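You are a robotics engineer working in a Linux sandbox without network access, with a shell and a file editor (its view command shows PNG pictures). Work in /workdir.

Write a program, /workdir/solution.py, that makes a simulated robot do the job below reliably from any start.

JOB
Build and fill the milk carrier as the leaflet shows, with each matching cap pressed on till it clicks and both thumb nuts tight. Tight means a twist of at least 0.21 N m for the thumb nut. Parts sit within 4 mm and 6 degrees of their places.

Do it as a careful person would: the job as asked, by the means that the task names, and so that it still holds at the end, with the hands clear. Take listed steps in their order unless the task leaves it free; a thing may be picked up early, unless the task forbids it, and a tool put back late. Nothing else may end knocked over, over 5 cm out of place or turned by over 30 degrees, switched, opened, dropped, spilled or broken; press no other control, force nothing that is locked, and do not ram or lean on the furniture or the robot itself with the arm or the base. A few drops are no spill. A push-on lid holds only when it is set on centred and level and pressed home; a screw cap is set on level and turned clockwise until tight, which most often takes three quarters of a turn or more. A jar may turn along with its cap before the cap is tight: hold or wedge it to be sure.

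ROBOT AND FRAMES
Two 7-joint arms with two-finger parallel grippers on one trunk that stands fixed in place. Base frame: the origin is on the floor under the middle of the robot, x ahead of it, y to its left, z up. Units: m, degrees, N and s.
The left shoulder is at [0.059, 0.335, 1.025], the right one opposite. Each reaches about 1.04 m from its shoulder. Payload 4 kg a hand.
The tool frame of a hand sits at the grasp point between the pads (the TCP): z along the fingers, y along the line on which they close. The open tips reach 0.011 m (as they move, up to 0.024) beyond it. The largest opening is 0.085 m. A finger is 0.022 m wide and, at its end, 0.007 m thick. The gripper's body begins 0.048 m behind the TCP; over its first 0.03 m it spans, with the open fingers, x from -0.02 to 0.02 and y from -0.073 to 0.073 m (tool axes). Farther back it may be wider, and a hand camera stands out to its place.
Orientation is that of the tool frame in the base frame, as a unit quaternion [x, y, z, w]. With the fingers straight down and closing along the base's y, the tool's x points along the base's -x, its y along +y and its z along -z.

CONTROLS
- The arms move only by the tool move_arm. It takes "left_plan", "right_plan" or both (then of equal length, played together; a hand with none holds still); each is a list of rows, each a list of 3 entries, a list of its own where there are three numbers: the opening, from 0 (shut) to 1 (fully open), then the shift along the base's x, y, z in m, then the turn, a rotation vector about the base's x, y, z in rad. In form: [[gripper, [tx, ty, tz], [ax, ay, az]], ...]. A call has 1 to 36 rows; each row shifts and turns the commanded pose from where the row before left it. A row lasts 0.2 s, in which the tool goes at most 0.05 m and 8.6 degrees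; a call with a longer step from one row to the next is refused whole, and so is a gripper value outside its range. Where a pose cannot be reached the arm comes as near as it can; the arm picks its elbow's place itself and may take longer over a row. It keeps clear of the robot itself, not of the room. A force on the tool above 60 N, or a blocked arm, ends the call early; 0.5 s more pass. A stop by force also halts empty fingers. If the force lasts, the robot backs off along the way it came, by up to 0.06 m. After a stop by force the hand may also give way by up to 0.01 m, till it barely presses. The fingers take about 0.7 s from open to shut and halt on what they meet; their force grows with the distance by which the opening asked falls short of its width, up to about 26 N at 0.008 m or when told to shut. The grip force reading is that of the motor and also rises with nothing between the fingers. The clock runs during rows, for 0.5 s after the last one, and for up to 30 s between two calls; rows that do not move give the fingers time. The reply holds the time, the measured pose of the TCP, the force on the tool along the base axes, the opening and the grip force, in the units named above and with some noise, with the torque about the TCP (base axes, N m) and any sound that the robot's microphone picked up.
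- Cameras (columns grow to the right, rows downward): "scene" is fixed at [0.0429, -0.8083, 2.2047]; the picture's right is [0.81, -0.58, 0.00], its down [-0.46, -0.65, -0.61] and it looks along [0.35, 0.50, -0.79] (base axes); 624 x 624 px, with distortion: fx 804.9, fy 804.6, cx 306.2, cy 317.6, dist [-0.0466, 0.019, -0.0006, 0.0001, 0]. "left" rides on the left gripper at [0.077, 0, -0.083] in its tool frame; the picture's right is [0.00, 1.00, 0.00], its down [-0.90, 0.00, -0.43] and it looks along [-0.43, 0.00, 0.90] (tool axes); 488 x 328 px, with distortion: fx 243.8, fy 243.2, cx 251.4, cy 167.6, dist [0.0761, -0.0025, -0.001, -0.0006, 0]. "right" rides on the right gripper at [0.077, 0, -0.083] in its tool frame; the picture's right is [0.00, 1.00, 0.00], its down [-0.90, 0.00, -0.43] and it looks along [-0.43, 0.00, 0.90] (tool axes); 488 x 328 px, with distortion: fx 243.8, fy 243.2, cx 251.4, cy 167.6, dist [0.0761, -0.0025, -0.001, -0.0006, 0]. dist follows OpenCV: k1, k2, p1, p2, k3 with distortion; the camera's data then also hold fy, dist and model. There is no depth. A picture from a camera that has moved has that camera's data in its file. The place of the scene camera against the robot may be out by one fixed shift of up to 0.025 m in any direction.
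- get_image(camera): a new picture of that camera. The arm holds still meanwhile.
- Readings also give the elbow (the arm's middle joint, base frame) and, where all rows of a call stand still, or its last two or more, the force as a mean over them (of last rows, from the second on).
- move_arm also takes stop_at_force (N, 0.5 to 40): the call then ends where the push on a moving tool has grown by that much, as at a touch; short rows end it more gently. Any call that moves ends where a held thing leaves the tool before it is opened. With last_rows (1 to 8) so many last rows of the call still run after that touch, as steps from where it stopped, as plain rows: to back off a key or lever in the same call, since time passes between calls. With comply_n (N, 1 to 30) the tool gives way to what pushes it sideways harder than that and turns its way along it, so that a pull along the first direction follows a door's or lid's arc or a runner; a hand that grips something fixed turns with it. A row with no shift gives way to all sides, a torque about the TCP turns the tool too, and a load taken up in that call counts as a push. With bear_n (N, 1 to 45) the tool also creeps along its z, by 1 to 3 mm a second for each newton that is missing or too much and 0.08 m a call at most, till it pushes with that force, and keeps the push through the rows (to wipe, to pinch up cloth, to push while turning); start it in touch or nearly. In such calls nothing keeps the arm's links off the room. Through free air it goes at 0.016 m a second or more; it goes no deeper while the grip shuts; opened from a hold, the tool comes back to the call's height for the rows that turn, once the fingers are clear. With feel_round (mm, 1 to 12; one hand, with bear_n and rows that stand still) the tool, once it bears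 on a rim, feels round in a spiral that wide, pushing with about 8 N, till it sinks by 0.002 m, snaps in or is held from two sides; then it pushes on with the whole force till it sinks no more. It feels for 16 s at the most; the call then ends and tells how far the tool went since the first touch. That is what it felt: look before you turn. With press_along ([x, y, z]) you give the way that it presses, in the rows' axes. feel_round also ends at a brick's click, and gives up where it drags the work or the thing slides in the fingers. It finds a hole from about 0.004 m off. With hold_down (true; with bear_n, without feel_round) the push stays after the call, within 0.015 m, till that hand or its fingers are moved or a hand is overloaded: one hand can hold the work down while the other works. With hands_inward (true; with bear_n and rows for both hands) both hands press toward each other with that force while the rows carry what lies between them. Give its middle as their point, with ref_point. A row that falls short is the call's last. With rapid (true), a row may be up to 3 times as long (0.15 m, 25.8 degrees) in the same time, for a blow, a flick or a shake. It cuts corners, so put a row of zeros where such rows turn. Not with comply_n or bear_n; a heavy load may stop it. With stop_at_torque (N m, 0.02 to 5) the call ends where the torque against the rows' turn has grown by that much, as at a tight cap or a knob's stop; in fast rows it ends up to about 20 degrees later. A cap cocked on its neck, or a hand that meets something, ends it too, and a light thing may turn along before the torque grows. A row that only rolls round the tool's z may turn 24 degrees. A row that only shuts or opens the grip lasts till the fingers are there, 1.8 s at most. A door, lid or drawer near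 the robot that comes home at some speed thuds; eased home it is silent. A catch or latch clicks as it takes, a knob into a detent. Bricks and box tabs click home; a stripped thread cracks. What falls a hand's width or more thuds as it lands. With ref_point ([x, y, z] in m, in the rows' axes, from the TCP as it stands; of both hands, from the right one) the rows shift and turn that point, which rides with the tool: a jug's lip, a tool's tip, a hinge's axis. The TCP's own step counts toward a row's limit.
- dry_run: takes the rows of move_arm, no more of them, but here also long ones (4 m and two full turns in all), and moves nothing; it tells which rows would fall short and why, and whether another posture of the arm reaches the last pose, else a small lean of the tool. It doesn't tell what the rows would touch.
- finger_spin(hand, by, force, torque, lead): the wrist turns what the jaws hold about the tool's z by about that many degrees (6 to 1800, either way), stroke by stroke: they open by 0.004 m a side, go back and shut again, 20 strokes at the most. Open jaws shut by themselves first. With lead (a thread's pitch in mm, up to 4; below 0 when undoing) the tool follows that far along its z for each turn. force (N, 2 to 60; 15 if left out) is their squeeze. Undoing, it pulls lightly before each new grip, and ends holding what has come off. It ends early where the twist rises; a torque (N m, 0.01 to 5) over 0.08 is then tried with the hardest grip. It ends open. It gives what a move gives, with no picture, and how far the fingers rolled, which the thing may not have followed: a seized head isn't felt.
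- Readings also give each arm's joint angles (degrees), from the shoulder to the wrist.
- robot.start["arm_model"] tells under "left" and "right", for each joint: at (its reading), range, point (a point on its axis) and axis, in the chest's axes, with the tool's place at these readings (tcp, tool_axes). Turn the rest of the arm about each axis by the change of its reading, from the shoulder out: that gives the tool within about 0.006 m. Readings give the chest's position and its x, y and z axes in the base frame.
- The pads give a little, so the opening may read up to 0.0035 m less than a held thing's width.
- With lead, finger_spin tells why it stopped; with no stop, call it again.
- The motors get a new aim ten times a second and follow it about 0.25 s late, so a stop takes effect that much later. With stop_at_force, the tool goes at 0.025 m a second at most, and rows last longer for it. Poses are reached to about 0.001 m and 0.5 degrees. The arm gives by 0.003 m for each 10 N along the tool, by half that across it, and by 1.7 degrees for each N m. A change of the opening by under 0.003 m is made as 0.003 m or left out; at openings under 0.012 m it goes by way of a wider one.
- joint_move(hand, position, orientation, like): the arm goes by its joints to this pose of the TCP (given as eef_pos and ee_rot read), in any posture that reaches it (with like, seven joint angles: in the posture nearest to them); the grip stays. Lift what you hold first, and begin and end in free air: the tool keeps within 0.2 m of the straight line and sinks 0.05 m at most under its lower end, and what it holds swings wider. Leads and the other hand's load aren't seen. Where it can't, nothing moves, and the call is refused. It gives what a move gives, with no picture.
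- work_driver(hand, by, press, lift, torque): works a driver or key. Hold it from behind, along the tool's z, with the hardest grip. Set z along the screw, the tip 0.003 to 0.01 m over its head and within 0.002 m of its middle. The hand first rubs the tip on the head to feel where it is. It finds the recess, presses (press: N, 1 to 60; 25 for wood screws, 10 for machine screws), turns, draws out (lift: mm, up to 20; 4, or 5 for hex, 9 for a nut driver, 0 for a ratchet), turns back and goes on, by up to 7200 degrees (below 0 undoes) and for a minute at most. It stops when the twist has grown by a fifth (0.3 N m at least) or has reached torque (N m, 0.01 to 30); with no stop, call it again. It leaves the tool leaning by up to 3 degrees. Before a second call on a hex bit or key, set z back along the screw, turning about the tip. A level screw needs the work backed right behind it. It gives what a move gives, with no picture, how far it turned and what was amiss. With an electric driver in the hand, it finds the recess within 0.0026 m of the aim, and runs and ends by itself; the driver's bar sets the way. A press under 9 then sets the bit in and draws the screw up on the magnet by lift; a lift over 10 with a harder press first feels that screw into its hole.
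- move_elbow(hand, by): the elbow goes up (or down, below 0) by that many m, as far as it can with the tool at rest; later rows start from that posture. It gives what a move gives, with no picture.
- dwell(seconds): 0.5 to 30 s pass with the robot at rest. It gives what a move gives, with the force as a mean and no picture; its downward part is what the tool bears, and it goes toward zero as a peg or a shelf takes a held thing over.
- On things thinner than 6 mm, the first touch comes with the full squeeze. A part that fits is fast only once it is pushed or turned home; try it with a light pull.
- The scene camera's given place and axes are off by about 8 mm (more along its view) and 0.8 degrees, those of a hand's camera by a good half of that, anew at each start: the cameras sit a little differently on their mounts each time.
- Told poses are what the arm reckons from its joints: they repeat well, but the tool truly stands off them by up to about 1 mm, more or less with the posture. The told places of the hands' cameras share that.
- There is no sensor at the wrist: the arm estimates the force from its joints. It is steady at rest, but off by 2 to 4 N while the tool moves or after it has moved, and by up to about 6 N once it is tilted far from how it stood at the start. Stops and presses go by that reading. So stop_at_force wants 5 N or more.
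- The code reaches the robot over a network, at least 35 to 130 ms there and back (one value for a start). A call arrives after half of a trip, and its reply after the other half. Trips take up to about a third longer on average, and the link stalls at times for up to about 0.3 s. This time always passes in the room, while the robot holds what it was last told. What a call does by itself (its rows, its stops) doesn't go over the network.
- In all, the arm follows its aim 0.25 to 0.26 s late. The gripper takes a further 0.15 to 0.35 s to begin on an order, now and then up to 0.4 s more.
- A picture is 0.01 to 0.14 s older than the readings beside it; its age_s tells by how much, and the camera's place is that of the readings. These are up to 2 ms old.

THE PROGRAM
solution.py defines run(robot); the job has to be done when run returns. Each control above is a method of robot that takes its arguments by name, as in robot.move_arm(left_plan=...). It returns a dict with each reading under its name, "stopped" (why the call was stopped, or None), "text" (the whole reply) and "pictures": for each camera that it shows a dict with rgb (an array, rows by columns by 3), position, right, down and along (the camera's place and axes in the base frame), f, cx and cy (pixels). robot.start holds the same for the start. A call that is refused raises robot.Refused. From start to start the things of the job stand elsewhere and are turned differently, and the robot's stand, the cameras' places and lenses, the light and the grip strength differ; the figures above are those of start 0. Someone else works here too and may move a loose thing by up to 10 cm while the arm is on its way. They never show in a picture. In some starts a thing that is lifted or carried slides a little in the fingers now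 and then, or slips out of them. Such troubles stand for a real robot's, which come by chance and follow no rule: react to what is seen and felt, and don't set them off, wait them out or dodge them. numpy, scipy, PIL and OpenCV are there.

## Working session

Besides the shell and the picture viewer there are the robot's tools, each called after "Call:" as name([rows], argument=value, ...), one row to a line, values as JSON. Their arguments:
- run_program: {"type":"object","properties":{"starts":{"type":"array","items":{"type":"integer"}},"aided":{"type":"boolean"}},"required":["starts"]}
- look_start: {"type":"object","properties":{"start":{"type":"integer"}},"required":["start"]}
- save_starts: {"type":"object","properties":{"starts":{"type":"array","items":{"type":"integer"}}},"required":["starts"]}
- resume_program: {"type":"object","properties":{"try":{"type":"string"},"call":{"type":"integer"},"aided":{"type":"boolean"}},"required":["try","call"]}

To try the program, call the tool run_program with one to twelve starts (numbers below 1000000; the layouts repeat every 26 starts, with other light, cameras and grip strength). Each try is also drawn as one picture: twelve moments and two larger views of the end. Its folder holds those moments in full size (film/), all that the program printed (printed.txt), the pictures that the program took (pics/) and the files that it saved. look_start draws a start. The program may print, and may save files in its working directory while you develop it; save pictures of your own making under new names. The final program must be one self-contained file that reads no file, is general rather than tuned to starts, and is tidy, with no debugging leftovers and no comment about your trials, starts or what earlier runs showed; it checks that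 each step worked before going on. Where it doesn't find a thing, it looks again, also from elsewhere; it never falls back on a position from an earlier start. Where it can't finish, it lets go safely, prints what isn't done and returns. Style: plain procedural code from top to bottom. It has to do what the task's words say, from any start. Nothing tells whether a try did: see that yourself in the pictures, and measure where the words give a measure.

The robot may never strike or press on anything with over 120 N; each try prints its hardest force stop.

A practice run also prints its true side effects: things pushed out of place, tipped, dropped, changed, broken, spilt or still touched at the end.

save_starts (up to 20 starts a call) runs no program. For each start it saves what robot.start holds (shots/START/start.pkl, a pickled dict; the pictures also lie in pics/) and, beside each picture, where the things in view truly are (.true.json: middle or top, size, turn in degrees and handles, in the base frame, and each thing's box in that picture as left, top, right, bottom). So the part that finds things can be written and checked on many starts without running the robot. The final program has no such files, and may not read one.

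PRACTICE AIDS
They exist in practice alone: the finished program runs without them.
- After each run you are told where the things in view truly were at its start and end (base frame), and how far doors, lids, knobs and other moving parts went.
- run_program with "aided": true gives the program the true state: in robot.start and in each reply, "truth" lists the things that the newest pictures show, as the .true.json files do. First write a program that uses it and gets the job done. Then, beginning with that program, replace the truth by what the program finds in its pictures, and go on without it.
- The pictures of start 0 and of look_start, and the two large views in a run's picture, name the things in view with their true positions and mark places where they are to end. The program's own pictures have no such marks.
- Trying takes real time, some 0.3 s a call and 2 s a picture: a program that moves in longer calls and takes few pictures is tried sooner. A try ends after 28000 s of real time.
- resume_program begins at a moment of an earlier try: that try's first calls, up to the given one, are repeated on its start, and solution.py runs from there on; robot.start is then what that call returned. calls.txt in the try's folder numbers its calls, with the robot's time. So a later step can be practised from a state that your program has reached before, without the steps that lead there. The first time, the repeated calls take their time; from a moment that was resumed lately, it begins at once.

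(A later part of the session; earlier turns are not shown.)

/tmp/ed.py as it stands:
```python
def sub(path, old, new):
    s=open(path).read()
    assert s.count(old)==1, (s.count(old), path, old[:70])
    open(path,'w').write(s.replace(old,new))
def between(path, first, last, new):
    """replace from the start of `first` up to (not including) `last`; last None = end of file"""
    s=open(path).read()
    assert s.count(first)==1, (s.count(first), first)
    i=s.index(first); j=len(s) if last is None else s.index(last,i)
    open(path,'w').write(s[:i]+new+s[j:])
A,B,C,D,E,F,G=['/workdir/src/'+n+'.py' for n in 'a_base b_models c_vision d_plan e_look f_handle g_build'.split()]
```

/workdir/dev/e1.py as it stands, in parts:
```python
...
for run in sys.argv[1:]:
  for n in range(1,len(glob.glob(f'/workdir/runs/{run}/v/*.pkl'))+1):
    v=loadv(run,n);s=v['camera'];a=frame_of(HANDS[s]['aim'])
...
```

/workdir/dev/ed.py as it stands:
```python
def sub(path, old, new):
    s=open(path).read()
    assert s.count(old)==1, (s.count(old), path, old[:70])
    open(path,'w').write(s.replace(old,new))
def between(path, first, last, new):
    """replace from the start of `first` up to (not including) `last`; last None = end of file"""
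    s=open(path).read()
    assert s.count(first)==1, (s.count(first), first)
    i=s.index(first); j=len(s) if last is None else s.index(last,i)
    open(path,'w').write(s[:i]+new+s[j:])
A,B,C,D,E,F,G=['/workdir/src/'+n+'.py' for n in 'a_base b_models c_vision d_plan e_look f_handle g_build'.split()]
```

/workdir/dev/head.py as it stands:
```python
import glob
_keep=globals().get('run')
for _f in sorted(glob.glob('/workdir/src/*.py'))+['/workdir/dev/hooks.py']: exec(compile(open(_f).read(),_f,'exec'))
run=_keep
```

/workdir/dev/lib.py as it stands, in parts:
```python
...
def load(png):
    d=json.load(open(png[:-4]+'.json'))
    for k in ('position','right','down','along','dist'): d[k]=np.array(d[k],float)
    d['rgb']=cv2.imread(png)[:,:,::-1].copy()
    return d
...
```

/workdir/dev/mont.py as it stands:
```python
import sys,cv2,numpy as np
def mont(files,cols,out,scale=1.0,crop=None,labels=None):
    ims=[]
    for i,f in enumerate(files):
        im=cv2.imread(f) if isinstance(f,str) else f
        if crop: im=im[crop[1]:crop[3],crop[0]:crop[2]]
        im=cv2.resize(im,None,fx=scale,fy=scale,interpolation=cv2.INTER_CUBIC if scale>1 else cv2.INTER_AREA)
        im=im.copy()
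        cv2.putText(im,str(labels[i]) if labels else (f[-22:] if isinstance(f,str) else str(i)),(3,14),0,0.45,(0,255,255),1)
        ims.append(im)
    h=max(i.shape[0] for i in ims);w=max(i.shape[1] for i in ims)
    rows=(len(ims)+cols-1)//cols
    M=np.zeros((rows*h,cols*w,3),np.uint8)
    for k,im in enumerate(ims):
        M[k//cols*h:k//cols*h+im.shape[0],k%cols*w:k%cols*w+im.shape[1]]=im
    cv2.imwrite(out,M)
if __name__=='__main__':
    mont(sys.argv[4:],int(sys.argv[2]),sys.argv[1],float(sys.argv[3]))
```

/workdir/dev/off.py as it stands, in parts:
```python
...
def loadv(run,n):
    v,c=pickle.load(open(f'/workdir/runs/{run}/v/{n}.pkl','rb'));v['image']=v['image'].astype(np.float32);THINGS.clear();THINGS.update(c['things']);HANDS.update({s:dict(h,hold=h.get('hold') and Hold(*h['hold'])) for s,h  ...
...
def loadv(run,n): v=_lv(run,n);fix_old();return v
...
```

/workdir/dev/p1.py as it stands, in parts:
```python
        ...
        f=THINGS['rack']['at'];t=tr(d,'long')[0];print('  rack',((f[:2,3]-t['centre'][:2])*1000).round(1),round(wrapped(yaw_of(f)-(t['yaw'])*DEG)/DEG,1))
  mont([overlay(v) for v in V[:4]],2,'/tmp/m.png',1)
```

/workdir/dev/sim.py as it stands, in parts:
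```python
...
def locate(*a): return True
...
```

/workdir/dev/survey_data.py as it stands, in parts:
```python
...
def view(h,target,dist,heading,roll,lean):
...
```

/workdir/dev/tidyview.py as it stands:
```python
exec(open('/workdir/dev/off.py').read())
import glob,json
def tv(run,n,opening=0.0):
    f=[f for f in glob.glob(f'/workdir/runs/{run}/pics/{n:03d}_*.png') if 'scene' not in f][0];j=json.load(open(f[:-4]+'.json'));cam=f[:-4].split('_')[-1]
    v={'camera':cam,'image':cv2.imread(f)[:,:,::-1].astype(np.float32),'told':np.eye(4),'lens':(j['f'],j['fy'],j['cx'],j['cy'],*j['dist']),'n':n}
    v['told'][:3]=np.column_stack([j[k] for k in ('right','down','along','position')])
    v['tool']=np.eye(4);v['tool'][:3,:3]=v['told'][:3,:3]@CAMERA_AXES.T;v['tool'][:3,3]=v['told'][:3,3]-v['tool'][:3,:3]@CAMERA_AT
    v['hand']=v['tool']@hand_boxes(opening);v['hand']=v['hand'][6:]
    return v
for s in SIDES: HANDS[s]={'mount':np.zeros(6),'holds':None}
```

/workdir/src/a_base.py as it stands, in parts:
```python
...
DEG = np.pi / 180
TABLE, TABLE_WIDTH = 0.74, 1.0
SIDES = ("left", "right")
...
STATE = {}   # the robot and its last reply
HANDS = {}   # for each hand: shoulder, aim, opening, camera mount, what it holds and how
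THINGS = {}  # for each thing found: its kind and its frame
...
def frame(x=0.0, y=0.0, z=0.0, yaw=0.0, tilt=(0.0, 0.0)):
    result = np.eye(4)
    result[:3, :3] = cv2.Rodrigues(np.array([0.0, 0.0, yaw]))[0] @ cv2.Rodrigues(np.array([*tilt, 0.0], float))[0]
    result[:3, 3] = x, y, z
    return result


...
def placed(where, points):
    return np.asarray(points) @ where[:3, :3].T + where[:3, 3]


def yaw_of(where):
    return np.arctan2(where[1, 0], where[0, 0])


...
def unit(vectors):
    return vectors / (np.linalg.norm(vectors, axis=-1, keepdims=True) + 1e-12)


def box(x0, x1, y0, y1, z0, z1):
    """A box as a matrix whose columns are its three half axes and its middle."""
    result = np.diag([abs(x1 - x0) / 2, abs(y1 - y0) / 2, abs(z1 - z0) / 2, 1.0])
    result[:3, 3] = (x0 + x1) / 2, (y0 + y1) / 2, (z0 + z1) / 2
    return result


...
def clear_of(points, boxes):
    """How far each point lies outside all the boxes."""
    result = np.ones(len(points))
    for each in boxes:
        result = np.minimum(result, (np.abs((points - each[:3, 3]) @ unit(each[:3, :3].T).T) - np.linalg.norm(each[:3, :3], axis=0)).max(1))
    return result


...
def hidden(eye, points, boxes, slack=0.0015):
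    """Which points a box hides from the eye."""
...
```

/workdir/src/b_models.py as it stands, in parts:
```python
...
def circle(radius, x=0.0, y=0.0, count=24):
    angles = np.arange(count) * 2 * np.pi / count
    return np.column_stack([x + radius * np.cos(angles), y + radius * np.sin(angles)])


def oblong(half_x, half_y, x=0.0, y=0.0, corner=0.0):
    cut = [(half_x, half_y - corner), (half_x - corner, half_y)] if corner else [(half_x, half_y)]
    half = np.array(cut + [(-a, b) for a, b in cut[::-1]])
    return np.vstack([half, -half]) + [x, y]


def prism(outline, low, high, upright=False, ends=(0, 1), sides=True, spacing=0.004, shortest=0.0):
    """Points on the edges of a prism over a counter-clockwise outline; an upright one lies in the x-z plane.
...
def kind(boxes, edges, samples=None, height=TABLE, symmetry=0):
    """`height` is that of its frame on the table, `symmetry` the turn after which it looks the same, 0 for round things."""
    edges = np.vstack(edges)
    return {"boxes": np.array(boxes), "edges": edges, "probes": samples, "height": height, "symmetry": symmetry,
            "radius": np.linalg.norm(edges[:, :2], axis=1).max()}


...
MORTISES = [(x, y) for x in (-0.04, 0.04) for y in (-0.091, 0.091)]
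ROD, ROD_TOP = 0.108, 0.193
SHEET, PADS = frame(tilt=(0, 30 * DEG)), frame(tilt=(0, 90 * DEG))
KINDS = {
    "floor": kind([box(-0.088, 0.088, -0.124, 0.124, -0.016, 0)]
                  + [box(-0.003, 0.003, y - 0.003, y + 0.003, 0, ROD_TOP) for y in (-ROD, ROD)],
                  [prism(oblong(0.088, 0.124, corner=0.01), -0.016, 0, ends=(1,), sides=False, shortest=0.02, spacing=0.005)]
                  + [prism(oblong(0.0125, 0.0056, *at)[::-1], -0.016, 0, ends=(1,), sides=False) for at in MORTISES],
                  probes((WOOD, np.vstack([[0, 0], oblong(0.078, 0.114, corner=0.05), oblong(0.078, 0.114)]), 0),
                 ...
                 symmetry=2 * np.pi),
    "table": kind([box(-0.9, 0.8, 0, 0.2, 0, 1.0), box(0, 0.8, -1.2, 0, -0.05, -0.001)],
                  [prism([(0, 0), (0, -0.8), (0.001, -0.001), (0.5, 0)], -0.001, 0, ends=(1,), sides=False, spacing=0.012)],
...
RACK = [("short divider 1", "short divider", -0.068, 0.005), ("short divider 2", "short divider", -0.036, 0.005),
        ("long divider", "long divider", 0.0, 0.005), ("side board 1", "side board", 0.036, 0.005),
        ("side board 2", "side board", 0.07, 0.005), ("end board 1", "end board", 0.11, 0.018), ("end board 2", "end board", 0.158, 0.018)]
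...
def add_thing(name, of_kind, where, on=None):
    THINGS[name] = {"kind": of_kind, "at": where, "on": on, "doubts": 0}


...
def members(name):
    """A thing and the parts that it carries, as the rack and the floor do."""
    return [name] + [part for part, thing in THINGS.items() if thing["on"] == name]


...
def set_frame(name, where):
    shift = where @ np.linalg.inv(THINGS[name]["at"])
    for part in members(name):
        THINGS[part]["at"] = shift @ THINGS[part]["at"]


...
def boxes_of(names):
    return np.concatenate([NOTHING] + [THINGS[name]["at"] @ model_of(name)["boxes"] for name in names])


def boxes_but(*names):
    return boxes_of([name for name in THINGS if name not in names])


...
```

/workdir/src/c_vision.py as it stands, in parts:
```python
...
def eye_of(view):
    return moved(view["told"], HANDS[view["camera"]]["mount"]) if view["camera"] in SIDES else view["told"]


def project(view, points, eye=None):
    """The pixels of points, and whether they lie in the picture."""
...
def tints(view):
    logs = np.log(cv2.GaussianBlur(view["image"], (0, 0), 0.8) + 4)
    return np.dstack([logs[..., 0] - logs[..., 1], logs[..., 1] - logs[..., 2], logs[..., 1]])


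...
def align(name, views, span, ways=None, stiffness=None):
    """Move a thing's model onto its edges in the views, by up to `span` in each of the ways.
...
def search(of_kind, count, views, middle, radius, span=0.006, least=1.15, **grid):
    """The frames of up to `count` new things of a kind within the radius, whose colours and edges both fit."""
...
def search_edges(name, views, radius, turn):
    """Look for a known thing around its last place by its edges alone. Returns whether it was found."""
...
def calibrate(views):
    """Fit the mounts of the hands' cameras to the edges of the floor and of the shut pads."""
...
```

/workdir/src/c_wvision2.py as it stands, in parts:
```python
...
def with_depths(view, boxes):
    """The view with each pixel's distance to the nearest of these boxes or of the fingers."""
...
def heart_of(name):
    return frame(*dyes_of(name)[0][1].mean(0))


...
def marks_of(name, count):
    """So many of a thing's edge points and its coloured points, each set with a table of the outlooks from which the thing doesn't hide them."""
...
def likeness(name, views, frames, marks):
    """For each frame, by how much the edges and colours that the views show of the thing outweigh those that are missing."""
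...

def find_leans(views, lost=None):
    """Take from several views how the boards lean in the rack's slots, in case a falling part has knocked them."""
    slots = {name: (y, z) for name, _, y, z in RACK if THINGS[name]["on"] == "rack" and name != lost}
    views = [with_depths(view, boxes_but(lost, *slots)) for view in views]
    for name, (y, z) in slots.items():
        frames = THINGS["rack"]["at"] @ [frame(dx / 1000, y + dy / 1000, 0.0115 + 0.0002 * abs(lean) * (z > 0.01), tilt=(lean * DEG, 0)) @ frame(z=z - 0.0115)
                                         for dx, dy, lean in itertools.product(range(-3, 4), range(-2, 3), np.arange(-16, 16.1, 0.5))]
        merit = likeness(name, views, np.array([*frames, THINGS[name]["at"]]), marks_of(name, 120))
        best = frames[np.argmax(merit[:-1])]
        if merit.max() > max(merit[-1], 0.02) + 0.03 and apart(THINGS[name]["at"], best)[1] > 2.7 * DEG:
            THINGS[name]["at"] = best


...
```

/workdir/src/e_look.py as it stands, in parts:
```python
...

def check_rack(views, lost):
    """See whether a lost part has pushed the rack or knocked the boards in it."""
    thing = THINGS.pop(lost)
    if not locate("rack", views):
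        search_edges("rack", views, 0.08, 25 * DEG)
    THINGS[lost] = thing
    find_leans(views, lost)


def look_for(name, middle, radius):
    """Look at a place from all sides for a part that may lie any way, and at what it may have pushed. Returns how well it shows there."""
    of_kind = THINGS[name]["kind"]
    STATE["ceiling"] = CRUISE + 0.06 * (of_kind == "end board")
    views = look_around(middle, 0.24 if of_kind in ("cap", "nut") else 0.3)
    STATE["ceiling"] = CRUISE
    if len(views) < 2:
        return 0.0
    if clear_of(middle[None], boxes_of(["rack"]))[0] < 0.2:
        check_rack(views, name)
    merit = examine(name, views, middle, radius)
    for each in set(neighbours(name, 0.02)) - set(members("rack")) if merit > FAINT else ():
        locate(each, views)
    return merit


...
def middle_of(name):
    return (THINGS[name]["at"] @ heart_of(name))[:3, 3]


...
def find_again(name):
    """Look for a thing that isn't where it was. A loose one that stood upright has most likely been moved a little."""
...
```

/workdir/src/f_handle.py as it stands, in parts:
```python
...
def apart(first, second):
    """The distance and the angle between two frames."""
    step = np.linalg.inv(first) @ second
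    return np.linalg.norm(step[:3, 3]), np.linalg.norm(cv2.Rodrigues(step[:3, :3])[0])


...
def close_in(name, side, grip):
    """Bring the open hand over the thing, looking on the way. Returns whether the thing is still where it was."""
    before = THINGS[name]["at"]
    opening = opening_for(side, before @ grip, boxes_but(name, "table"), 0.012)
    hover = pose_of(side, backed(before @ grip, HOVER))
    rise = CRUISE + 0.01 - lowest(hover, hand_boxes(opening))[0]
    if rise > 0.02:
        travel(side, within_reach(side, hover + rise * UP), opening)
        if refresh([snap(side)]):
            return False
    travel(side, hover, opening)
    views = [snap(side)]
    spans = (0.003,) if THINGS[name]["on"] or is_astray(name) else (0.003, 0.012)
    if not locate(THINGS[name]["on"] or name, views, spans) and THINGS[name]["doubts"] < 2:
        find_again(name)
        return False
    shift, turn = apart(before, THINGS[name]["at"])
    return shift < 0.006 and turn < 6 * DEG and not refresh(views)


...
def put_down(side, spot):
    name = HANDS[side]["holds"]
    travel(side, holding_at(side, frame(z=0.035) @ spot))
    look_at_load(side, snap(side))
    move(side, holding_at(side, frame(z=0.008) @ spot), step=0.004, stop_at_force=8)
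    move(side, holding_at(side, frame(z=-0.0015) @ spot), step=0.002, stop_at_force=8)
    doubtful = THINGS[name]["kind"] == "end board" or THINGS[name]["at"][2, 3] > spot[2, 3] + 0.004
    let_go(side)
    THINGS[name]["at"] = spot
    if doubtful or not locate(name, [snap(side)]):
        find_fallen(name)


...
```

```bash
cd /workdir; sed -n 1,92p src/b_models.py | sed -n 1,75p; cat > /tmp/rect.py <<'EOF'
exec(open('/workdir/dev/off.py').read())
import glob
best=[]
for run in sorted(glob.glob('/workdir/runs/039_*'))[:6]:
    run=os.path.basename(run);ns=sorted(int(os.path.basename(f)[:-4]) for f in glob.glob(f'/workdir/runs/{run}/v/*.pkl'))
    for n in ns[60:]:
        v=loadv(run,n)
        if v['camera']=='scene' or len(members('rack'))>1: continue
        R=THINGS['rack']['at'];c=placed(R,[[x,y,.018] for x in(-.1,.1) for y in(-.089,.182)]);px,ins=project(v,c)
        if ins.all() and not hidden(eye_of(v)[:3,3],placed(R,[[x,y,.019] for x in(-.08,0,.08) for y in(-.07,0,.07,.15)]),np.concatenate([v['hand'],boxes_but('rack','table')])).any(): best.append((cv2.contourArea(cv2.convexHull(px.astype(np.float32))),run,n))
best.sort(reverse=True);print(best[:6]);out=[]
for _,run,n in best[:3]:
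    v=loadv(run,n);print(align('rack',[v],0.002));R=THINGS['rack']['at'];s=3000
    y,x=np.mgrid[-.1:.195:1/s,-.11:.11:1/s];px=project(v,placed(R,np.dstack([x,y,0*x+.018])))[0].astype(np.float32)
    im=np.clip(cv2.remap(v['image'],px[...,0],px[...,1],cv2.INTER_CUBIC)[:,:,::-1]*1.3,0,255).astype(np.uint8).copy()
    for k in range(-100,200,10): cv2.line(im,(0,int((k/1000+.1)*s)),(14,int((k/1000+.1)*s)),(0,255,255));cv2.putText(im,str(k),(16,int((k/1000+.1)*s)+4),0,.35,(0,255,255))
    out.append(im)
cv2.imwrite('/tmp/m.png',np.hstack(out));pickle.dump(best,open('/tmp/best.pkl','wb'))
EOF
OMP_NUM_THREADS=1 python3 /tmp/rect.py
```

```text
# ---------------------------------------------------------------- the things

# Each colour is a range of log(red / green), log(green / blue) and log brightness, against the table's grey.
COLOURS = {"grey": (-0.07, 0.07, -0.09, 0.09, -1.0, 0.55), "white": (-0.13, 0.12, -0.2, 0.15, 0.08, 9),
           "wood": (0.1, 0.36, 0.2, 0.5, -0.9, 9), "brown": (0.18, 0.45, 0.05, 0.3, -1.2, 0.3),
           "red": (0.42, 9, -0.15, 0.42, -1.6, 9), "green": (-9, -0.2, 0.12, 9, -1.2, 9),
           "olive": (-0.3, -0.03, 0.1, 0.5, -1.3, 0.5), "blue": (-9, -0.22, -9, -0.1, -1.2, 9),
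           "yellow": (-0.1, 0.42, 0.55, 9, -0.6, 9), "cream": (-0.15, 0.3, 0.25, 9, 0.35, 9),
           "brass": (0, 0.5, 0.62, 9, -1.4, 9), "dark": (-9, 9, -9, 9, -9, -0.35), "dull": (-0.1, 0.1, -0.12, 0.16, -1.2, 0.6)}


def colours(*names):
    return sum(2 ** list(COLOURS).index(name) for name in names)


def circle(radius, x=0.0, y=0.0, count=24):
    angles = np.arange(count) * 2 * np.pi / count
    return np.column_stack([x + radius * np.cos(angles), y + radius * np.sin(angles)])


def oblong(half_x, half_y, x=0.0, y=0.0, corner=0.0):
    cut = [(half_x, half_y - corner), (half_x - corner, half_y)] if corner else [(half_x, half_y)]
    half = np.array(cut + [(-a, b) for a, b in cut[::-1]])
    return np.vstack([half, -half]) + [x, y]


def prism(outline, low, high, upright=False, ends=(0, 1), sides=True, spacing=0.004, shortest=0.0):
    """Points on the edges of a prism over a counter-clockwise outline; an upright one lies in the x-z plane.

    Each row holds the point, the edge's direction, the normals of its two faces and their widths.
    """
    outline = np.column_stack([outline, np.zeros(len(outline))])
    steps = np.roll(outline, -1, 0) - outline
    lengths, up = np.linalg.norm(steps, axis=1), np.array([0, 0, 1.0])
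    normals = np.cross(unit(steps), up)
    lines = []
    for i, start in enumerate(outline):
        if lengths[i] > shortest:
            lines += [(start + up * (low, high)[end], steps[i], up * (2 * end - 1), normals[i],
                       np.ptp(outline @ normals[i]), high - low) for end in ends]
        if sides:
            lines.append((start + up * low, up * (high - low), normals[i - 1], normals[i], lengths[i - 1], lengths[i]))
    rows = []
    for start, step, first, second, *widths in lines:
        count = max(1, int(np.linalg.norm(step) / spacing))
        rows += [[*(start + step * (k + 0.5) / count), *unit(step), *first, *second, *widths] for k in range(count)]
    rows = np.array(rows)
    if upright:
        rows[:, :12] = (rows[:, :12].reshape(-1, 4, 3)[:, :, [0, 2, 1]] * [1, -1, 1]).reshape(-1, 12)
    return rows


def ring(radius, height, count=12):
    return prism(circle(radius, count=count), height - 0.005, height, ends=(1,), sides=False)


def probes(*groups):
    """Points with the colours expected there, from (colours, points in plan, height).

    Colours below zero are ones that must not be there. Each group counts alike. The first point is the key one.
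    On round things, x points to the camera.
    """
    return np.array([[x, y, z, tint, 1 / len(plan) / len(groups)] for tint, plan, z in groups for x, y in plan])


def kind(boxes, edges, samples=None, height=TABLE, symmetry=0):
    """`height` is that of its frame on the table, `symmetry` the turn after which it looks the same, 0 for round things."""
    edges = np.vstack(edges)
    return {"boxes": np.array(boxes), "edges": edges, "probes": samples, "height": height, "symmetry": symmetry,
            "radius": np.linalg.norm(edges[:, :2], axis=1).max()}


def cross_edges(places, y0, y1, z, count):
    """Short edges across a board at these places on each side of its middle, closely sampled so that they weigh against its long ones."""
[(23026.027793842193, '039_start163', 94)]
(np.float64(1.0), array([0.0001, 0.0001, 0.0003]))
```

View /tmp/m.png

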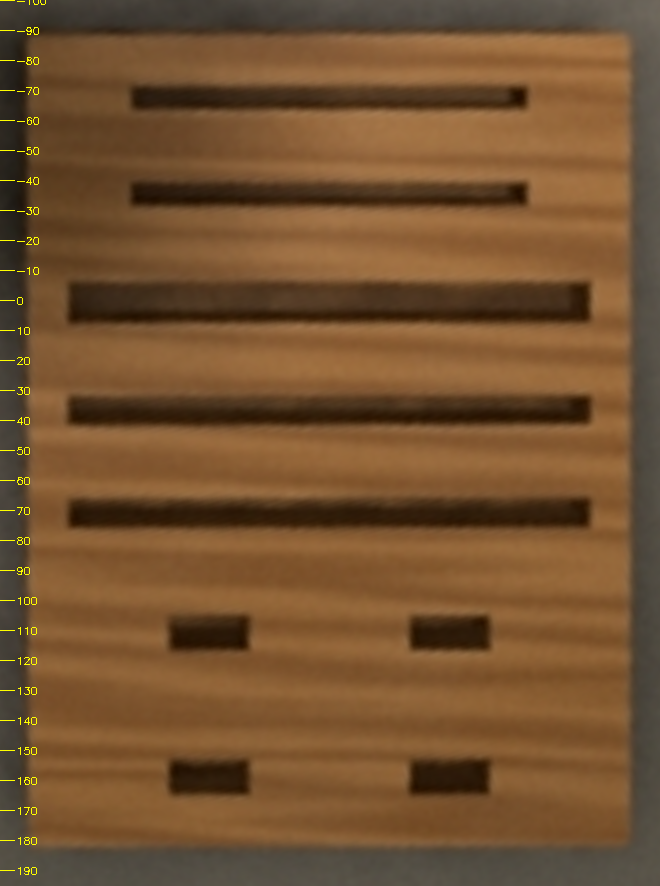

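```bash
cd /workdir; cat > /tmp/rk2.py <<'EOF'
exec(open('/workdir/dev/tidyview.py').read())
SLOTS = ([(0.066, 0.0038, 0, y) for y in (-0.0675, -0.0355)] + [(0.087, 0.0067, 0, 0.0006)] + [(0.087, 0.0047, 0, y) for y in (0.0366, 0.071)]
         + [(0.0133, 0.0057, x, y) for x in (-0.04, 0.04) for y in (0.111, 0.159)])
KINDS['slots']=kind([box(-0.1, 0.1, -0.089, 0.182, 0, 0.001)],[prism(oblong(*s)[::-1],0,0.018,ends=(1,),sides=False,spacing=0.006) for s in SLOTS],symmetry=2*np.pi)
run='043_start189'
ns=sorted(int(os.path.basename(f)[:3]) for f in glob.glob(f'/workdir/runs/{run}/pics/*.png') if 'scene' not in f)
print(ns[:14])
vs=[tv(run,n) for n in ns if n>0][:7]
THINGS.clear();add_thing('floor','floor',frame(0.709,-0.079,TABLE+0.016,-1*DEG));calibrate(vs);print('cal',align('floor',vs,0.003)[0],[r3(HANDS[s]['mount']*1000) for s in SIDES])
for group,left in (((329,332,335,337,339),2),((366,368,370,372,374),1),((377,379,381,384,387),1),((419,421,423,426,429),0)):
  views=[tv(run,n) for n in group]
  for slots in (0,1):
   for start in (frame(0.732,0.193,TABLE,-9*DEG),frame(0.742,0.243,TABLE,-13*DEG),frame(0.70,0.14,TABLE,-2*DEG)):
    THINGS.clear();add_thing('rack','rack',start)
    for name,k,y,z in RACK[:left]: add_thing(name,k,start@frame(0,y,z),'rack')
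    if slots: add_thing('slots','slots',start,'rack')
    t=time.process_time();a=locate('rack',views);b=a or search_edges('rack',views,0.08,25*DEG);w=THINGS['rack']['at']
    print(group[0],'slots',slots,'located',a,'found',b,r3(w[:2,3]*1000),r3(yaw_of(w)/DEG),'share %.2f'%align('rack',views,0.001)[0],'%.0fs'%(time.process_time()-t),flush=True)
EOF
OMP_NUM_THREADS=1 timeout 500 python3 /tmp/rk2.py
```

```text
[0, 0, 5, 9, 12, 14, 18, 21, 23, 27, 29, 33, 35, 39]
Traceback (most recent call last):
  File "/tmp/rk2.py", line 9, in <module>
    THINGS.clear();add_thing('floor','floor',frame(0.709,-0.079,TABLE+0.016,-1*DEG));calibrate(vs);print('cal',align('floor',vs,0.003)[0],[r3(HANDS[s]['mount']*1000) for s in SIDES])
                                                                                     ~~~~~~~~~^^^^
  File "/workdir/dev/hooks.py", line 55, in g
    if after: after(r,c,time.process_time()-t,*a,**k)
              ~~~~~^^^^^^^^^^^^^^^^^^^^^^^^^^^^^^^^^^
  File "/workdir/dev/hooks.py", line 71, in <lambda>
    wrap('calibrate',None,lambda r,c,t,*a:log('mounts',[r3(HANDS[s]['mount']*1000) for s in SIDES]))
                                          ~~~^^^^^^^^^^^^^^^^^^^^^^^^^^^^^^^^^^^^^^^^^^^^^^^^^^^^^^
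  File "/workdir/dev/hooks.py", line 6, in log
    def log(*a): print(f"[{CALLS[0]} t{STATE['reply'].get('clock',0):.0f} p{PICS[0]}]",*a,file=LOG)
                                       ~~~~~^^^^^^^^^
KeyError: 'reply'
```

```bash
cd /workdir; cat > /tmp/cp.py <<'EOF'
exec(open('/workdir/dev/off.py').read())
import glob,re
# hover views of caps and nuts in the logged runs: the believed way up against the other one
def fit(name,v,w):
    THINGS[name]['at']=w;align(name,[v],0.002);return THINGS[name]['at']
out={}
for run in sorted(glob.glob('/workdir/runs/03[689]_*'))+sorted(glob.glob('/workdir/runs/04[012]_*')):
    run=os.path.basename(run);L=open(f'/workdir/runs/{run}/log.txt').read().splitlines();cur=None
    for l in L:
        m=re.search(r'TAKE ((?:cap|nut) \d)',l)
        if m: cur=m[1];last=None
        m=re.search(r'align ((?:cap|nut) \d) \[(\d+)\]',l)
        if m and m[1]==cur: last=int(m[2])
        if 'took True' in l and cur and last:
            v=loadv(run,last);name=cur;cur=None;w=THINGS[name]['at']
            if abs(w[2,2])<0.99 or (w[2,2]>0 and hash((run,last))%4): continue
            h=heart_of(name);mid=frame(z=0.008);f=w@mid@frame(tilt=(np.pi,0))@np.linalg.inv(mid)
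            fr2=np.array([fit(name,v,w),fit(name,v,f)]);vd=with_depths(v,boxes_but(name));m=likeness(name,[vd],fr2,marks_of(name,250))
            out.setdefault((name[:3],'up' if w[2,2]>0 else 'down'),[]).append((round(m[0]-m[1],3),run,last))
        if 'took' in l: cur=None
for k,v in out.items(): v.sort();print(k,len(v),v[:5],'median',v[len(v)//2][0])
EOF
OMP_NUM_THREADS=1 timeout 400 python3 /tmp/cp.py; cat /tmp/sim_all.txt | cut -c1-60
```

```text
('cap', 'up') 33 [(np.float64(0.002), '036_start133', 103), (np.float64(0.014), '036_start140', 21), (np.float64(0.014), '039_start181', 77), (np.float64(0.024), '038_start178', 81), (np.float64(0.025), '039_start183', 99)] median 0.032
('nut', 'up') 30 [(np.float64(0.101), '036_start147', 25), (np.float64(0.101), '039_start177', 33), (np.float64(0.115), '039_start180', 26), (np.float64(0.125), '040_start21', 21), (np.float64(0.127), '039_start183', 119)] median 0.157
```

```bash
cd /workdir; echo "STATE['reply']={}" >> dev/tidyview.py; OMP_NUM_THREADS=1 timeout 500 python3 /tmp/rk2.py
```

```text
[0, 0, 5, 9, 12, 14, 18, 21, 23, 27, 29, 33, 35, 39]
cal 0.996969696969697 [[3.7, -0.7, 7.6, -2.9, 6.0, -9.0], [1.0, 0.6, -6.8, -2.9, 0.8, -3.6]]
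329 slots 0 located True found True [724.4, 180.5] -12.6 share 0.59 0s
329 slots 0 located False found True [723.0, 174.9] -12.7 share 0.81 12s
329 slots 0 located False found True [722.9, 175.0] -12.7 share 0.81 11s
329 slots 1 located True found True [724.1, 179.4] -12.7 share 0.64 0s
329 slots 1 located False found True [724.0, 179.5] -12.7 share 0.64 13s
329 slots 1 located False found True [723.9, 179.5] -12.7 share 0.64 12s
366 slots 0 located True found True [729.6, 206.1] -12.7 share 0.75 0s
366 slots 0 located True found True [736.4, 236.3] -12.7 share 0.51 0s
366 slots 0 located False found True [723.8, 180.1] -12.7 share 0.78 11s
366 slots 1 located True found True [722.6, 180.1] -12.7 share 0.82 0s
366 slots 1 located False found True [723.7, 179.8] -12.7 share 0.82 13s
366 slots 1 located False found True [723.7, 179.8] -12.7 share 0.82 12s
377 slots 0 located True found True [729.5, 206.1] -12.7 share 0.81 0s
377 slots 0 located True found True [736.6, 236.9] -12.7 share 0.52 0s
377 slots 0 located False found True [729.5, 206.1] -12.7 share 0.81 13s
377 slots 1 located True found True [723.7, 179.8] -12.7 share 0.80 0s
377 slots 1 located False found True [723.7, 179.9] -12.7 share 0.80 12s
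377 slots 1 located False found True [723.7, 179.9] -12.7 share 0.80 13s
419 slots 0 located True found True [726.7, 191.6] -13.2 share 0.71 0s
419 slots 0 located True found True [739.3, 245.0] -13.2 share 0.68 0s
419 slots 0 located False found True [722.8, 174.8] -13.2 share 0.93 12s
419 slots 1 located True found True [728.3, 198.7] -13.3 share 0.53 0s
419 slots 1 located True found True [739.2, 244.7] -13.2 share 0.52 0s
419 slots 1 located False found True [722.7, 174.6] -13.2 share 0.93 12s
```

```bash
cd /workdir; cat > /tmp/cp2.py <<'EOF'
exec(open('/workdir/dev/tidyview.py').read())
import re
def rough(name,v):
    """mean log-gradient over the upper face"""
    mid=placed(THINGS[name]['at'],[0,0,0.008]);pts=np.array([[x,y,0.008] for r in (0.002,0.004,0.006,0.008,0.01,0.012,0.014,0.016) for x,y in circle(r,count=int(r*3000))])+mid
    px=project(v,pts)[0].astype(np.float32);g=tints(v)[...,2] if THINGS[name].get('paint')=='green' else np.log(cv2.GaussianBlur(v['image'],(0,0),0.8)[...,0]+4)
    b=cv2.remap(g,px[None,:,0],px[None,:,1],cv2.INTER_LINEAR)[0];d=(pts-mid)[:,:2]*100
    A=np.column_stack([np.ones(len(d)),d]);r=b-A@np.linalg.lstsq(A,b,rcond=None)[0]
    return round(float(r.std()),3)
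res=[]
for run in sorted(glob.glob('/workdir/runs/03[3-9]_*'))+sorted(glob.glob('/workdir/runs/04[012]_*')):
    run=os.path.basename(run)
    if not os.path.exists(f'/workdir/runs/{run}/log.txt'): continue
    cur=None
    for l in open(f'/workdir/runs/{run}/log.txt'):
        m=re.search(r'TAKE (cap \d)',l)
        if m: cur=m[1];last=None
        m=re.search(r'align (cap \d) \[(\d+)\]',l)
        if m and m[1]==cur: last=int(m[2])
        if 'took True' in l and cur and last and os.path.exists(f'/workdir/runs/{run}/v/{last}.pkl'):
            v=loadv(run,last);w=THINGS[cur]['at']
            if abs(w[2,2])>0.99: align(cur,[v],0.003);res.append((w[2,2]>0,rough(cur,v),run,last,THINGS[cur].get('paint')))
        if 'took' in l: cur=None
up=sorted(r[1:] for r in res if r[0]);print('up',len(up),'median',up[len(up)//2][0],up[-6:]);print('down',sorted(r[1:] for r in res if not r[0]))
for s in SIDES: HANDS[s]={'mount':np.zeros(6),'holds':None}
for n,p in ((457,(0.75,0.52)),(497,(0.67,0.53)),(532,(0.72,-0.18)),(536,(0.72,-0.18)),(563,(0.72,-0.18)),(609,(0.72,-0.18)),(645,(0.72,-0.18)),(651,(0.72,-0.18)),(697,(0.72,-0.18))):
    v=tv('043_start193',n,0.06);THINGS.clear();t=v['tool'];c=t[:3,3]+t[:3,2]*(TABLE+0.012-t[2,3])/t[2,2]
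    add_thing('c','cap',frame(*c[:2],TABLE));THINGS['c']['paint']='green';s=align('c',[v],0.012)[0];print(n,'share %.2f'%s,rough('c',v))
EOF
OMP_NUM_THREADS=1 timeout 500 python3 /tmp/cp2.py
```

```text
up 264 median 0.041 [(0.095, '034_start130', 99, 'red'), (0.098, '038_start167', 91, 'green'), (0.098, '039_start176', 95, 'red'), (0.099, '034_start136', 116, 'green'), (0.099, '038_start176', 98, 'red'), (0.1, '033_start110', 106, 'green')]
down [(0.249, '033_start110', 101, 'green')]
457 share 0.85 0.089
497 share 0.88 0.022
532 share 0.72 0.277
536 share 0.68 0.276
563 share 0.83 0.223
609 share 0.78 0.276
645 share 1.00 0.217
651 share 0.79 0.223
697 share 0.65 0.295
```

```bash
cd /workdir; cat /tmp/sim_all.txt | cut -c1-50 | paste - - ; pgrep -f dev/sim.py | wc -l; cat > /tmp/fix3.py <<'EOF'
exec(open('/workdir/dev/ed.py').read());H='/workdir/src/c_wvision2.py'
sub(B,'''ROD, ROD_TOP = 0.108, 0.193
''','''SLOTS = ([(0.066, 0.0038, 0, y) for y in (-0.0675, -0.0355)] + [(0.087, 0.0067, 0, 0.0006)] + [(0.087, 0.0047, 0, y) for y in (0.0366, 0.071)]
         + [(0.0133, 0.0057, x, y) for x in (-0.04, 0.04) for y in (0.111, 0.159)])
ROD, ROD_TOP = 0.108, 0.193
''')
sub(B,'''    "table": kind(''','''    "slots": kind([box(-0.1, 0.1, -0.089, 0.182, 0, 0.001)],
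                  [prism(oblong(*slot)[::-1], 0, 0.018, ends=(1,), sides=False, spacing=0.006) for slot in SLOTS], symmetry=2 * np.pi),
    "table": kind(''')
between(E,'def check_rack(','def look_for(','''def check_rack(views, lost):
    """See whether a lost part has pushed the rack or knocked the boards in it. Without its slots, the rack would fit at false places too."""
    thing, before = THINGS.pop(lost), THINGS["rack"]["at"]
    add_thing("slots", "slots", before, "rack")
    if align("rack", views, 0.003)[0] < 0.65:
        set_frame("rack", before)
        search_edges("rack", views, 0.08, 25 * DEG)
    del THINGS["slots"]
    THINGS[lost] = thing
    find_leans(views, lost)


''')
sub(H,'''def find_leans(''','''def is_other_way_up(name, view):
    """Whether a close view from above shows a cap's shaded hollow where its even top should be, or the reverse."""
    upright, middle = THINGS[name]["at"][2, 2], middle_of(name)
    if abs(upright) < 0.97 or unit(eye_of(view)[:3, 3] - middle)[2] < 0.6:
        return False
    points = np.array([[x, y, 0.008] for radius in np.arange(0.002, 0.017, 0.002) for x, y in circle(radius, count=int(3000 * radius))])
    pixels = project(view, middle + points)[0].astype(np.float32)
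    shades = np.log(cv2.remap(cv2.GaussianBlur(view["image"].max(2), (0, 0), 0.8), *pixels.T[:, None], cv2.INTER_LINEAR)[0] + 4)
    unevenness = np.std(shades - points @ np.linalg.lstsq(points, shades, rcond=None)[0])
    return unevenness > 0.17 if upright > 0 else unevenness < 0.12


def find_leans(''')
sub(F,'''        find_again(name)
        return False
    shift, turn''','''        find_again(name)
        return False
    if THINGS[name]["kind"] == "cap" and 0 < THINGS[name]["doubts"] < 3 and is_other_way_up(name, views[0]):
        THINGS[name].update(at=THINGS[name]["at"] @ frame(z=0.016, tilt=(np.pi, 0)), doubts=3)
    shift, turn''')
sub(F,'''doubtful = THINGS[name]["kind"] == "end board" or''','''doubtful = STATE["misses"] or THINGS[name]["kind"] == "end board" or''')
EOF
python3 /tmp/fix3.py; cat > /tmp/rk3.py <<'EOF'
import sys;ARG=sys.argv[1:]
exec(open('/workdir/dev/off.py').read())
import glob
jobs=[]
for run in sorted(glob.glob('/workdir/runs/03[689]_*'))+sorted(glob.glob('/workdir/runs/04[12]_*')):
    for k,f in enumerate(sorted(glob.glob(run+'/set*.pkl'))):
        if k<4: jobs.append((os.path.basename(run),*pickle.load(open(f,'rb'))[:4]))
find_leans=lambda *a:None
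t0=time.time();same=0
for run,name,a,b,m in jobs[int(ARG[0])::2]:
    if b-a<1 or time.time()-t0>330: continue
    views=[loadv(run,n) for n in range(a,b+1)]
    if clear_of(np.array(m)[None],boxes_of(['rack']))[0]>=0.2: continue
    before=THINGS['rack']['at'];th=THINGS.pop(name)
    if not locate('rack',views): search_edges('rack',views,0.08,25*DEG)
    old=THINGS['rack']['at'];set_frame('rack',before);THINGS[name]=th;t=time.process_time()
    check_rack(views,name);new=THINGS['rack']['at'];t=time.process_time()-t
    if apart(old,new)[0]<0.0015 and t<3: same+=1;continue
    d=lambda w:f"{r3((np.linalg.inv(before)@w)[:2,3]*1000)} {(yaw_of(w)-yaw_of(before))/DEG:.1f}"
    th=THINGS.pop(name);add_thing('slots','slots',new,'rack');s1=align('rack',views,0.001)[0];set_frame('rack',old);s0=align('rack',views,0.001)[0]
    print(run,a,name,'old',d(old),'%.2f'%s0,'new',d(new),'%.2f'%s1,'%.0fs'%t,flush=True)
print('same',same,'of',len(jobs)//2,'time',round(time.time()-t0))
EOF
export OMP_NUM_THREADS=1; (python3 /tmp/rk3.py 0 > /tmp/r0.txt 2>&1 &); python3 /tmp/rk3.py 1 > /tmp/r1.txt 2>&1; sleep 20; cat /tmp/r0.txt /tmp/r1.txt
```

```text
2
038_start163 58 end board 2 old [-0.1, 0.0] -0.1 0.53 new [-0.1, -0.1] -0.1 0.53 18s
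038_start176 108 bar 1 old [0.7, 10.9] 1.0 0.42 new [1.2, 0.9] -0.3 0.71 0s
038_start177 73 long divider old [0.0, -0.0] -0.0 0.49 new [0.0, -0.0] -0.0 0.49 17s
039_start185 51 long divider old [0.2, 0.2] -0.1 0.63 new [0.2, 0.0] -0.1 0.63 19s
same 21 of 32 time 193
038_start163 53 end board 2 old [0.0, -0.0] 0.0 0.50 new [-0.1, 0.2] -0.1 0.50 17s
038_start167 117 nut 2 old [0.0, -0.8] 0.1 0.58 new [-0.1, -1.6] -0.2 0.58 11s
038_start176 121 bar 1 old [1.5, 58.2] -0.2 0.44 new [1.3, 1.2] -0.3 0.81 0s
038_start177 66 long divider old [-0.0, -0.0] 0.0 0.50 new [0.4, -0.3] 0.1 0.50 17s
same 23 of 32 time 223
```

```bash
cd /workdir; cat > /tmp/cp3.py <<'EOF'
exec(open('/workdir/dev/tidyview.py').read())
import re,collections
flip=frame(z=0.016,tilt=(np.pi,0));C=collections.Counter()
def both(name,v):
    a=bool(is_other_way_up(name,v));w=THINGS[name]['at'];THINGS[name]['at']=w@flip;b=bool(is_other_way_up(name,v));THINGS[name]['at']=w;return a,b
for run in sorted(glob.glob('/workdir/runs/03[3-9]_*'))+sorted(glob.glob('/workdir/runs/04[012]_*')):
    run=os.path.basename(run)
    if not os.path.exists(f'/workdir/runs/{run}/log.txt'): continue
    cur=None
    for l in open(f'/workdir/runs/{run}/log.txt'):
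        m=re.search(r'TAKE (cap \d)',l)
        if m: cur=m[1];last=None
        m=re.search(r'align (cap \d) \[(\d+)\]',l)
        if m and m[1]==cur: last=int(m[2])
        if 'took True' in l and cur and last and os.path.exists(f'/workdir/runs/{run}/v/{last}.pkl'):
            v=loadv(run,last);w=THINGS[cur]['at']
            if abs(w[2,2])>0.99: align(cur,[v],0.003);C['up' if w[2,2]>0 else 'down',both(cur,v)]+=1
        if 'took' in l: cur=None
print('(way up, (flagged when believed right, flagged when believed wrong)):',dict(C))
for s in SIDES: HANDS[s]={'mount':np.zeros(6),'holds':None}
for n in (457,497,532,536,563,609,645,651,697):
    v=tv('043_start193',n,0.06);THINGS.clear();t=v['tool'];c=t[:3,3]+t[:3,2]*(TABLE+0.012-t[2,3])/t[2,2]
    add_thing('c','cap',frame(*c[:2],TABLE));THINGS['c']['paint']='green';align('c',[v],0.012);print(n,'says hollow up / says top up',both('c',v),'sight %.2f'%unit(eye_of(v)[:3,3]-middle_of('c'))[2])
EOF
OMP_NUM_THREADS=1 timeout 300 python3 /tmp/cp3.py; cut -c1-50 /tmp/sim_all.txt | paste - -
```

```text
(way up, (flagged when believed right, flagged when believed wrong)): {('up', (False, True)): 264, ('down', (False, True)): 1}
457 says hollow up / says top up (False, True) sight 0.92
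497 says hollow up / says top up (False, True) sight 0.72
532 says hollow up / says top up (True, False) sight 0.92
536 says hollow up / says top up (True, False) sight 0.92
563 says hollow up / says top up (True, False) sight 0.95
609 says hollow up / says top up (True, False) sight 0.91
645 says hollow up / says top up (True, False) sight 0.99
651 says hollow up / says top up (True, False) sight 0.95
697 says hollow up / says top up (True, False) sight 0.88
```

```bash
cd /workdir; cat /tmp/sim_all.txt 2>/dev/null | tail -40; echo ---; tail -5 /tmp/s0.txt /tmp/s1.txt; ps aux | grep -E "sim" | grep -v grep; ls bak; diff -r src bak/src_043
```

```text
---
agent     6554  0.0  0.1   5260  4196 ?        S    08:29   0:00 bash dev/sim2.sh
solution_043.py
src_021
src_022
src_026
src_033
src_033pre
src_034
src_036
src_036a
src_038
src_039
src_040
src_041
src_042
src_043
diff -r src/b_models.py bak/src_043/b_models.py
128,129d127
< SLOTS = ([(0.066, 0.0038, 0, y) for y in (-0.0675, -0.0355)] + [(0.087, 0.0067, 0, 0.0006)] + [(0.087, 0.0047, 0, y) for y in (0.0366, 0.071)]
<          + [(0.0133, 0.0057, x, y) for x in (-0.04, 0.04) for y in (0.111, 0.159)])
147,148d144
<     "slots": kind([box(-0.1, 0.1, -0.089, 0.182, 0, 0.001)],
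<                   [prism(oblong(*slot)[::-1], 0, 0.018, ends=(1,), sides=False, spacing=0.006) for slot in SLOTS], symmetry=2 * np.pi),
diff -r src/c_wvision2.py bak/src_043/c_wvision2.py
250,261d249
< def is_other_way_up(name, view):
<     """Whether a close view from above shows a cap's shaded hollow where its even top should be, or the reverse."""
<     upright, middle = THINGS[name]["at"][2, 2], middle_of(name)
<     if abs(upright) < 0.97 or unit(eye_of(view)[:3, 3] - middle)[2] < 0.6:
<         return False
<     points = np.array([[x, y, 0.008] for radius in np.arange(0.002, 0.017, 0.002) for x, y in circle(radius, count=int(3000 * radius))])
<     pixels = project(view, middle + points)[0].astype(np.float32)
<     shades = np.log(cv2.remap(cv2.GaussianBlur(view["image"].max(2), (0, 0), 0.8), *pixels.T[:, None], cv2.INTER_LINEAR)[0] + 4)
<     unevenness = np.std(shades - points @ np.linalg.lstsq(points, shades, rcond=None)[0])
<     return unevenness > 0.17 if upright > 0 else unevenness < 0.12
< 
< 
diff -r src/e_look.py bak/src_043/e_look.py
287,291c287,289
<     """See whether a lost part has pushed the rack or knocked the boards in it. Without its slots, the rack would fit at false places too."""
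<     thing, before = THINGS.pop(lost), THINGS["rack"]["at"]
<     add_thing("slots", "slots", before, "rack")
<     if align("rack", views, 0.003)[0] < 0.65:
<         set_frame("rack", before)
---
>     """See whether a lost part has pushed the rack or knocked the boards in it."""
>     thing = THINGS.pop(lost)
>     if not locate("rack", views):
293d290
<     del THINGS["slots"]
diff -r src/f_handle.py bak/src_043/f_handle.py
40,41d39
<     if THINGS[name]["kind"] == "cap" and 0 < THINGS[name]["doubts"] < 3 and is_other_way_up(name, views[0]):
<         THINGS[name].update(at=THINGS[name]["at"] @ frame(z=0.016, tilt=(np.pi, 0)), doubts=3)
185c183
<     doubtful = STATE["misses"] or THINGS[name]["kind"] == "end board" or THINGS[name]["at"][2, 3] > spot[2, 3] + 0.004
---
>     doubtful = THINGS[name]["kind"] == "end board" or THINGS[name]["at"][2, 3] > spot[2, 3] + 0.004tail: option used in invalid context -- 5
```

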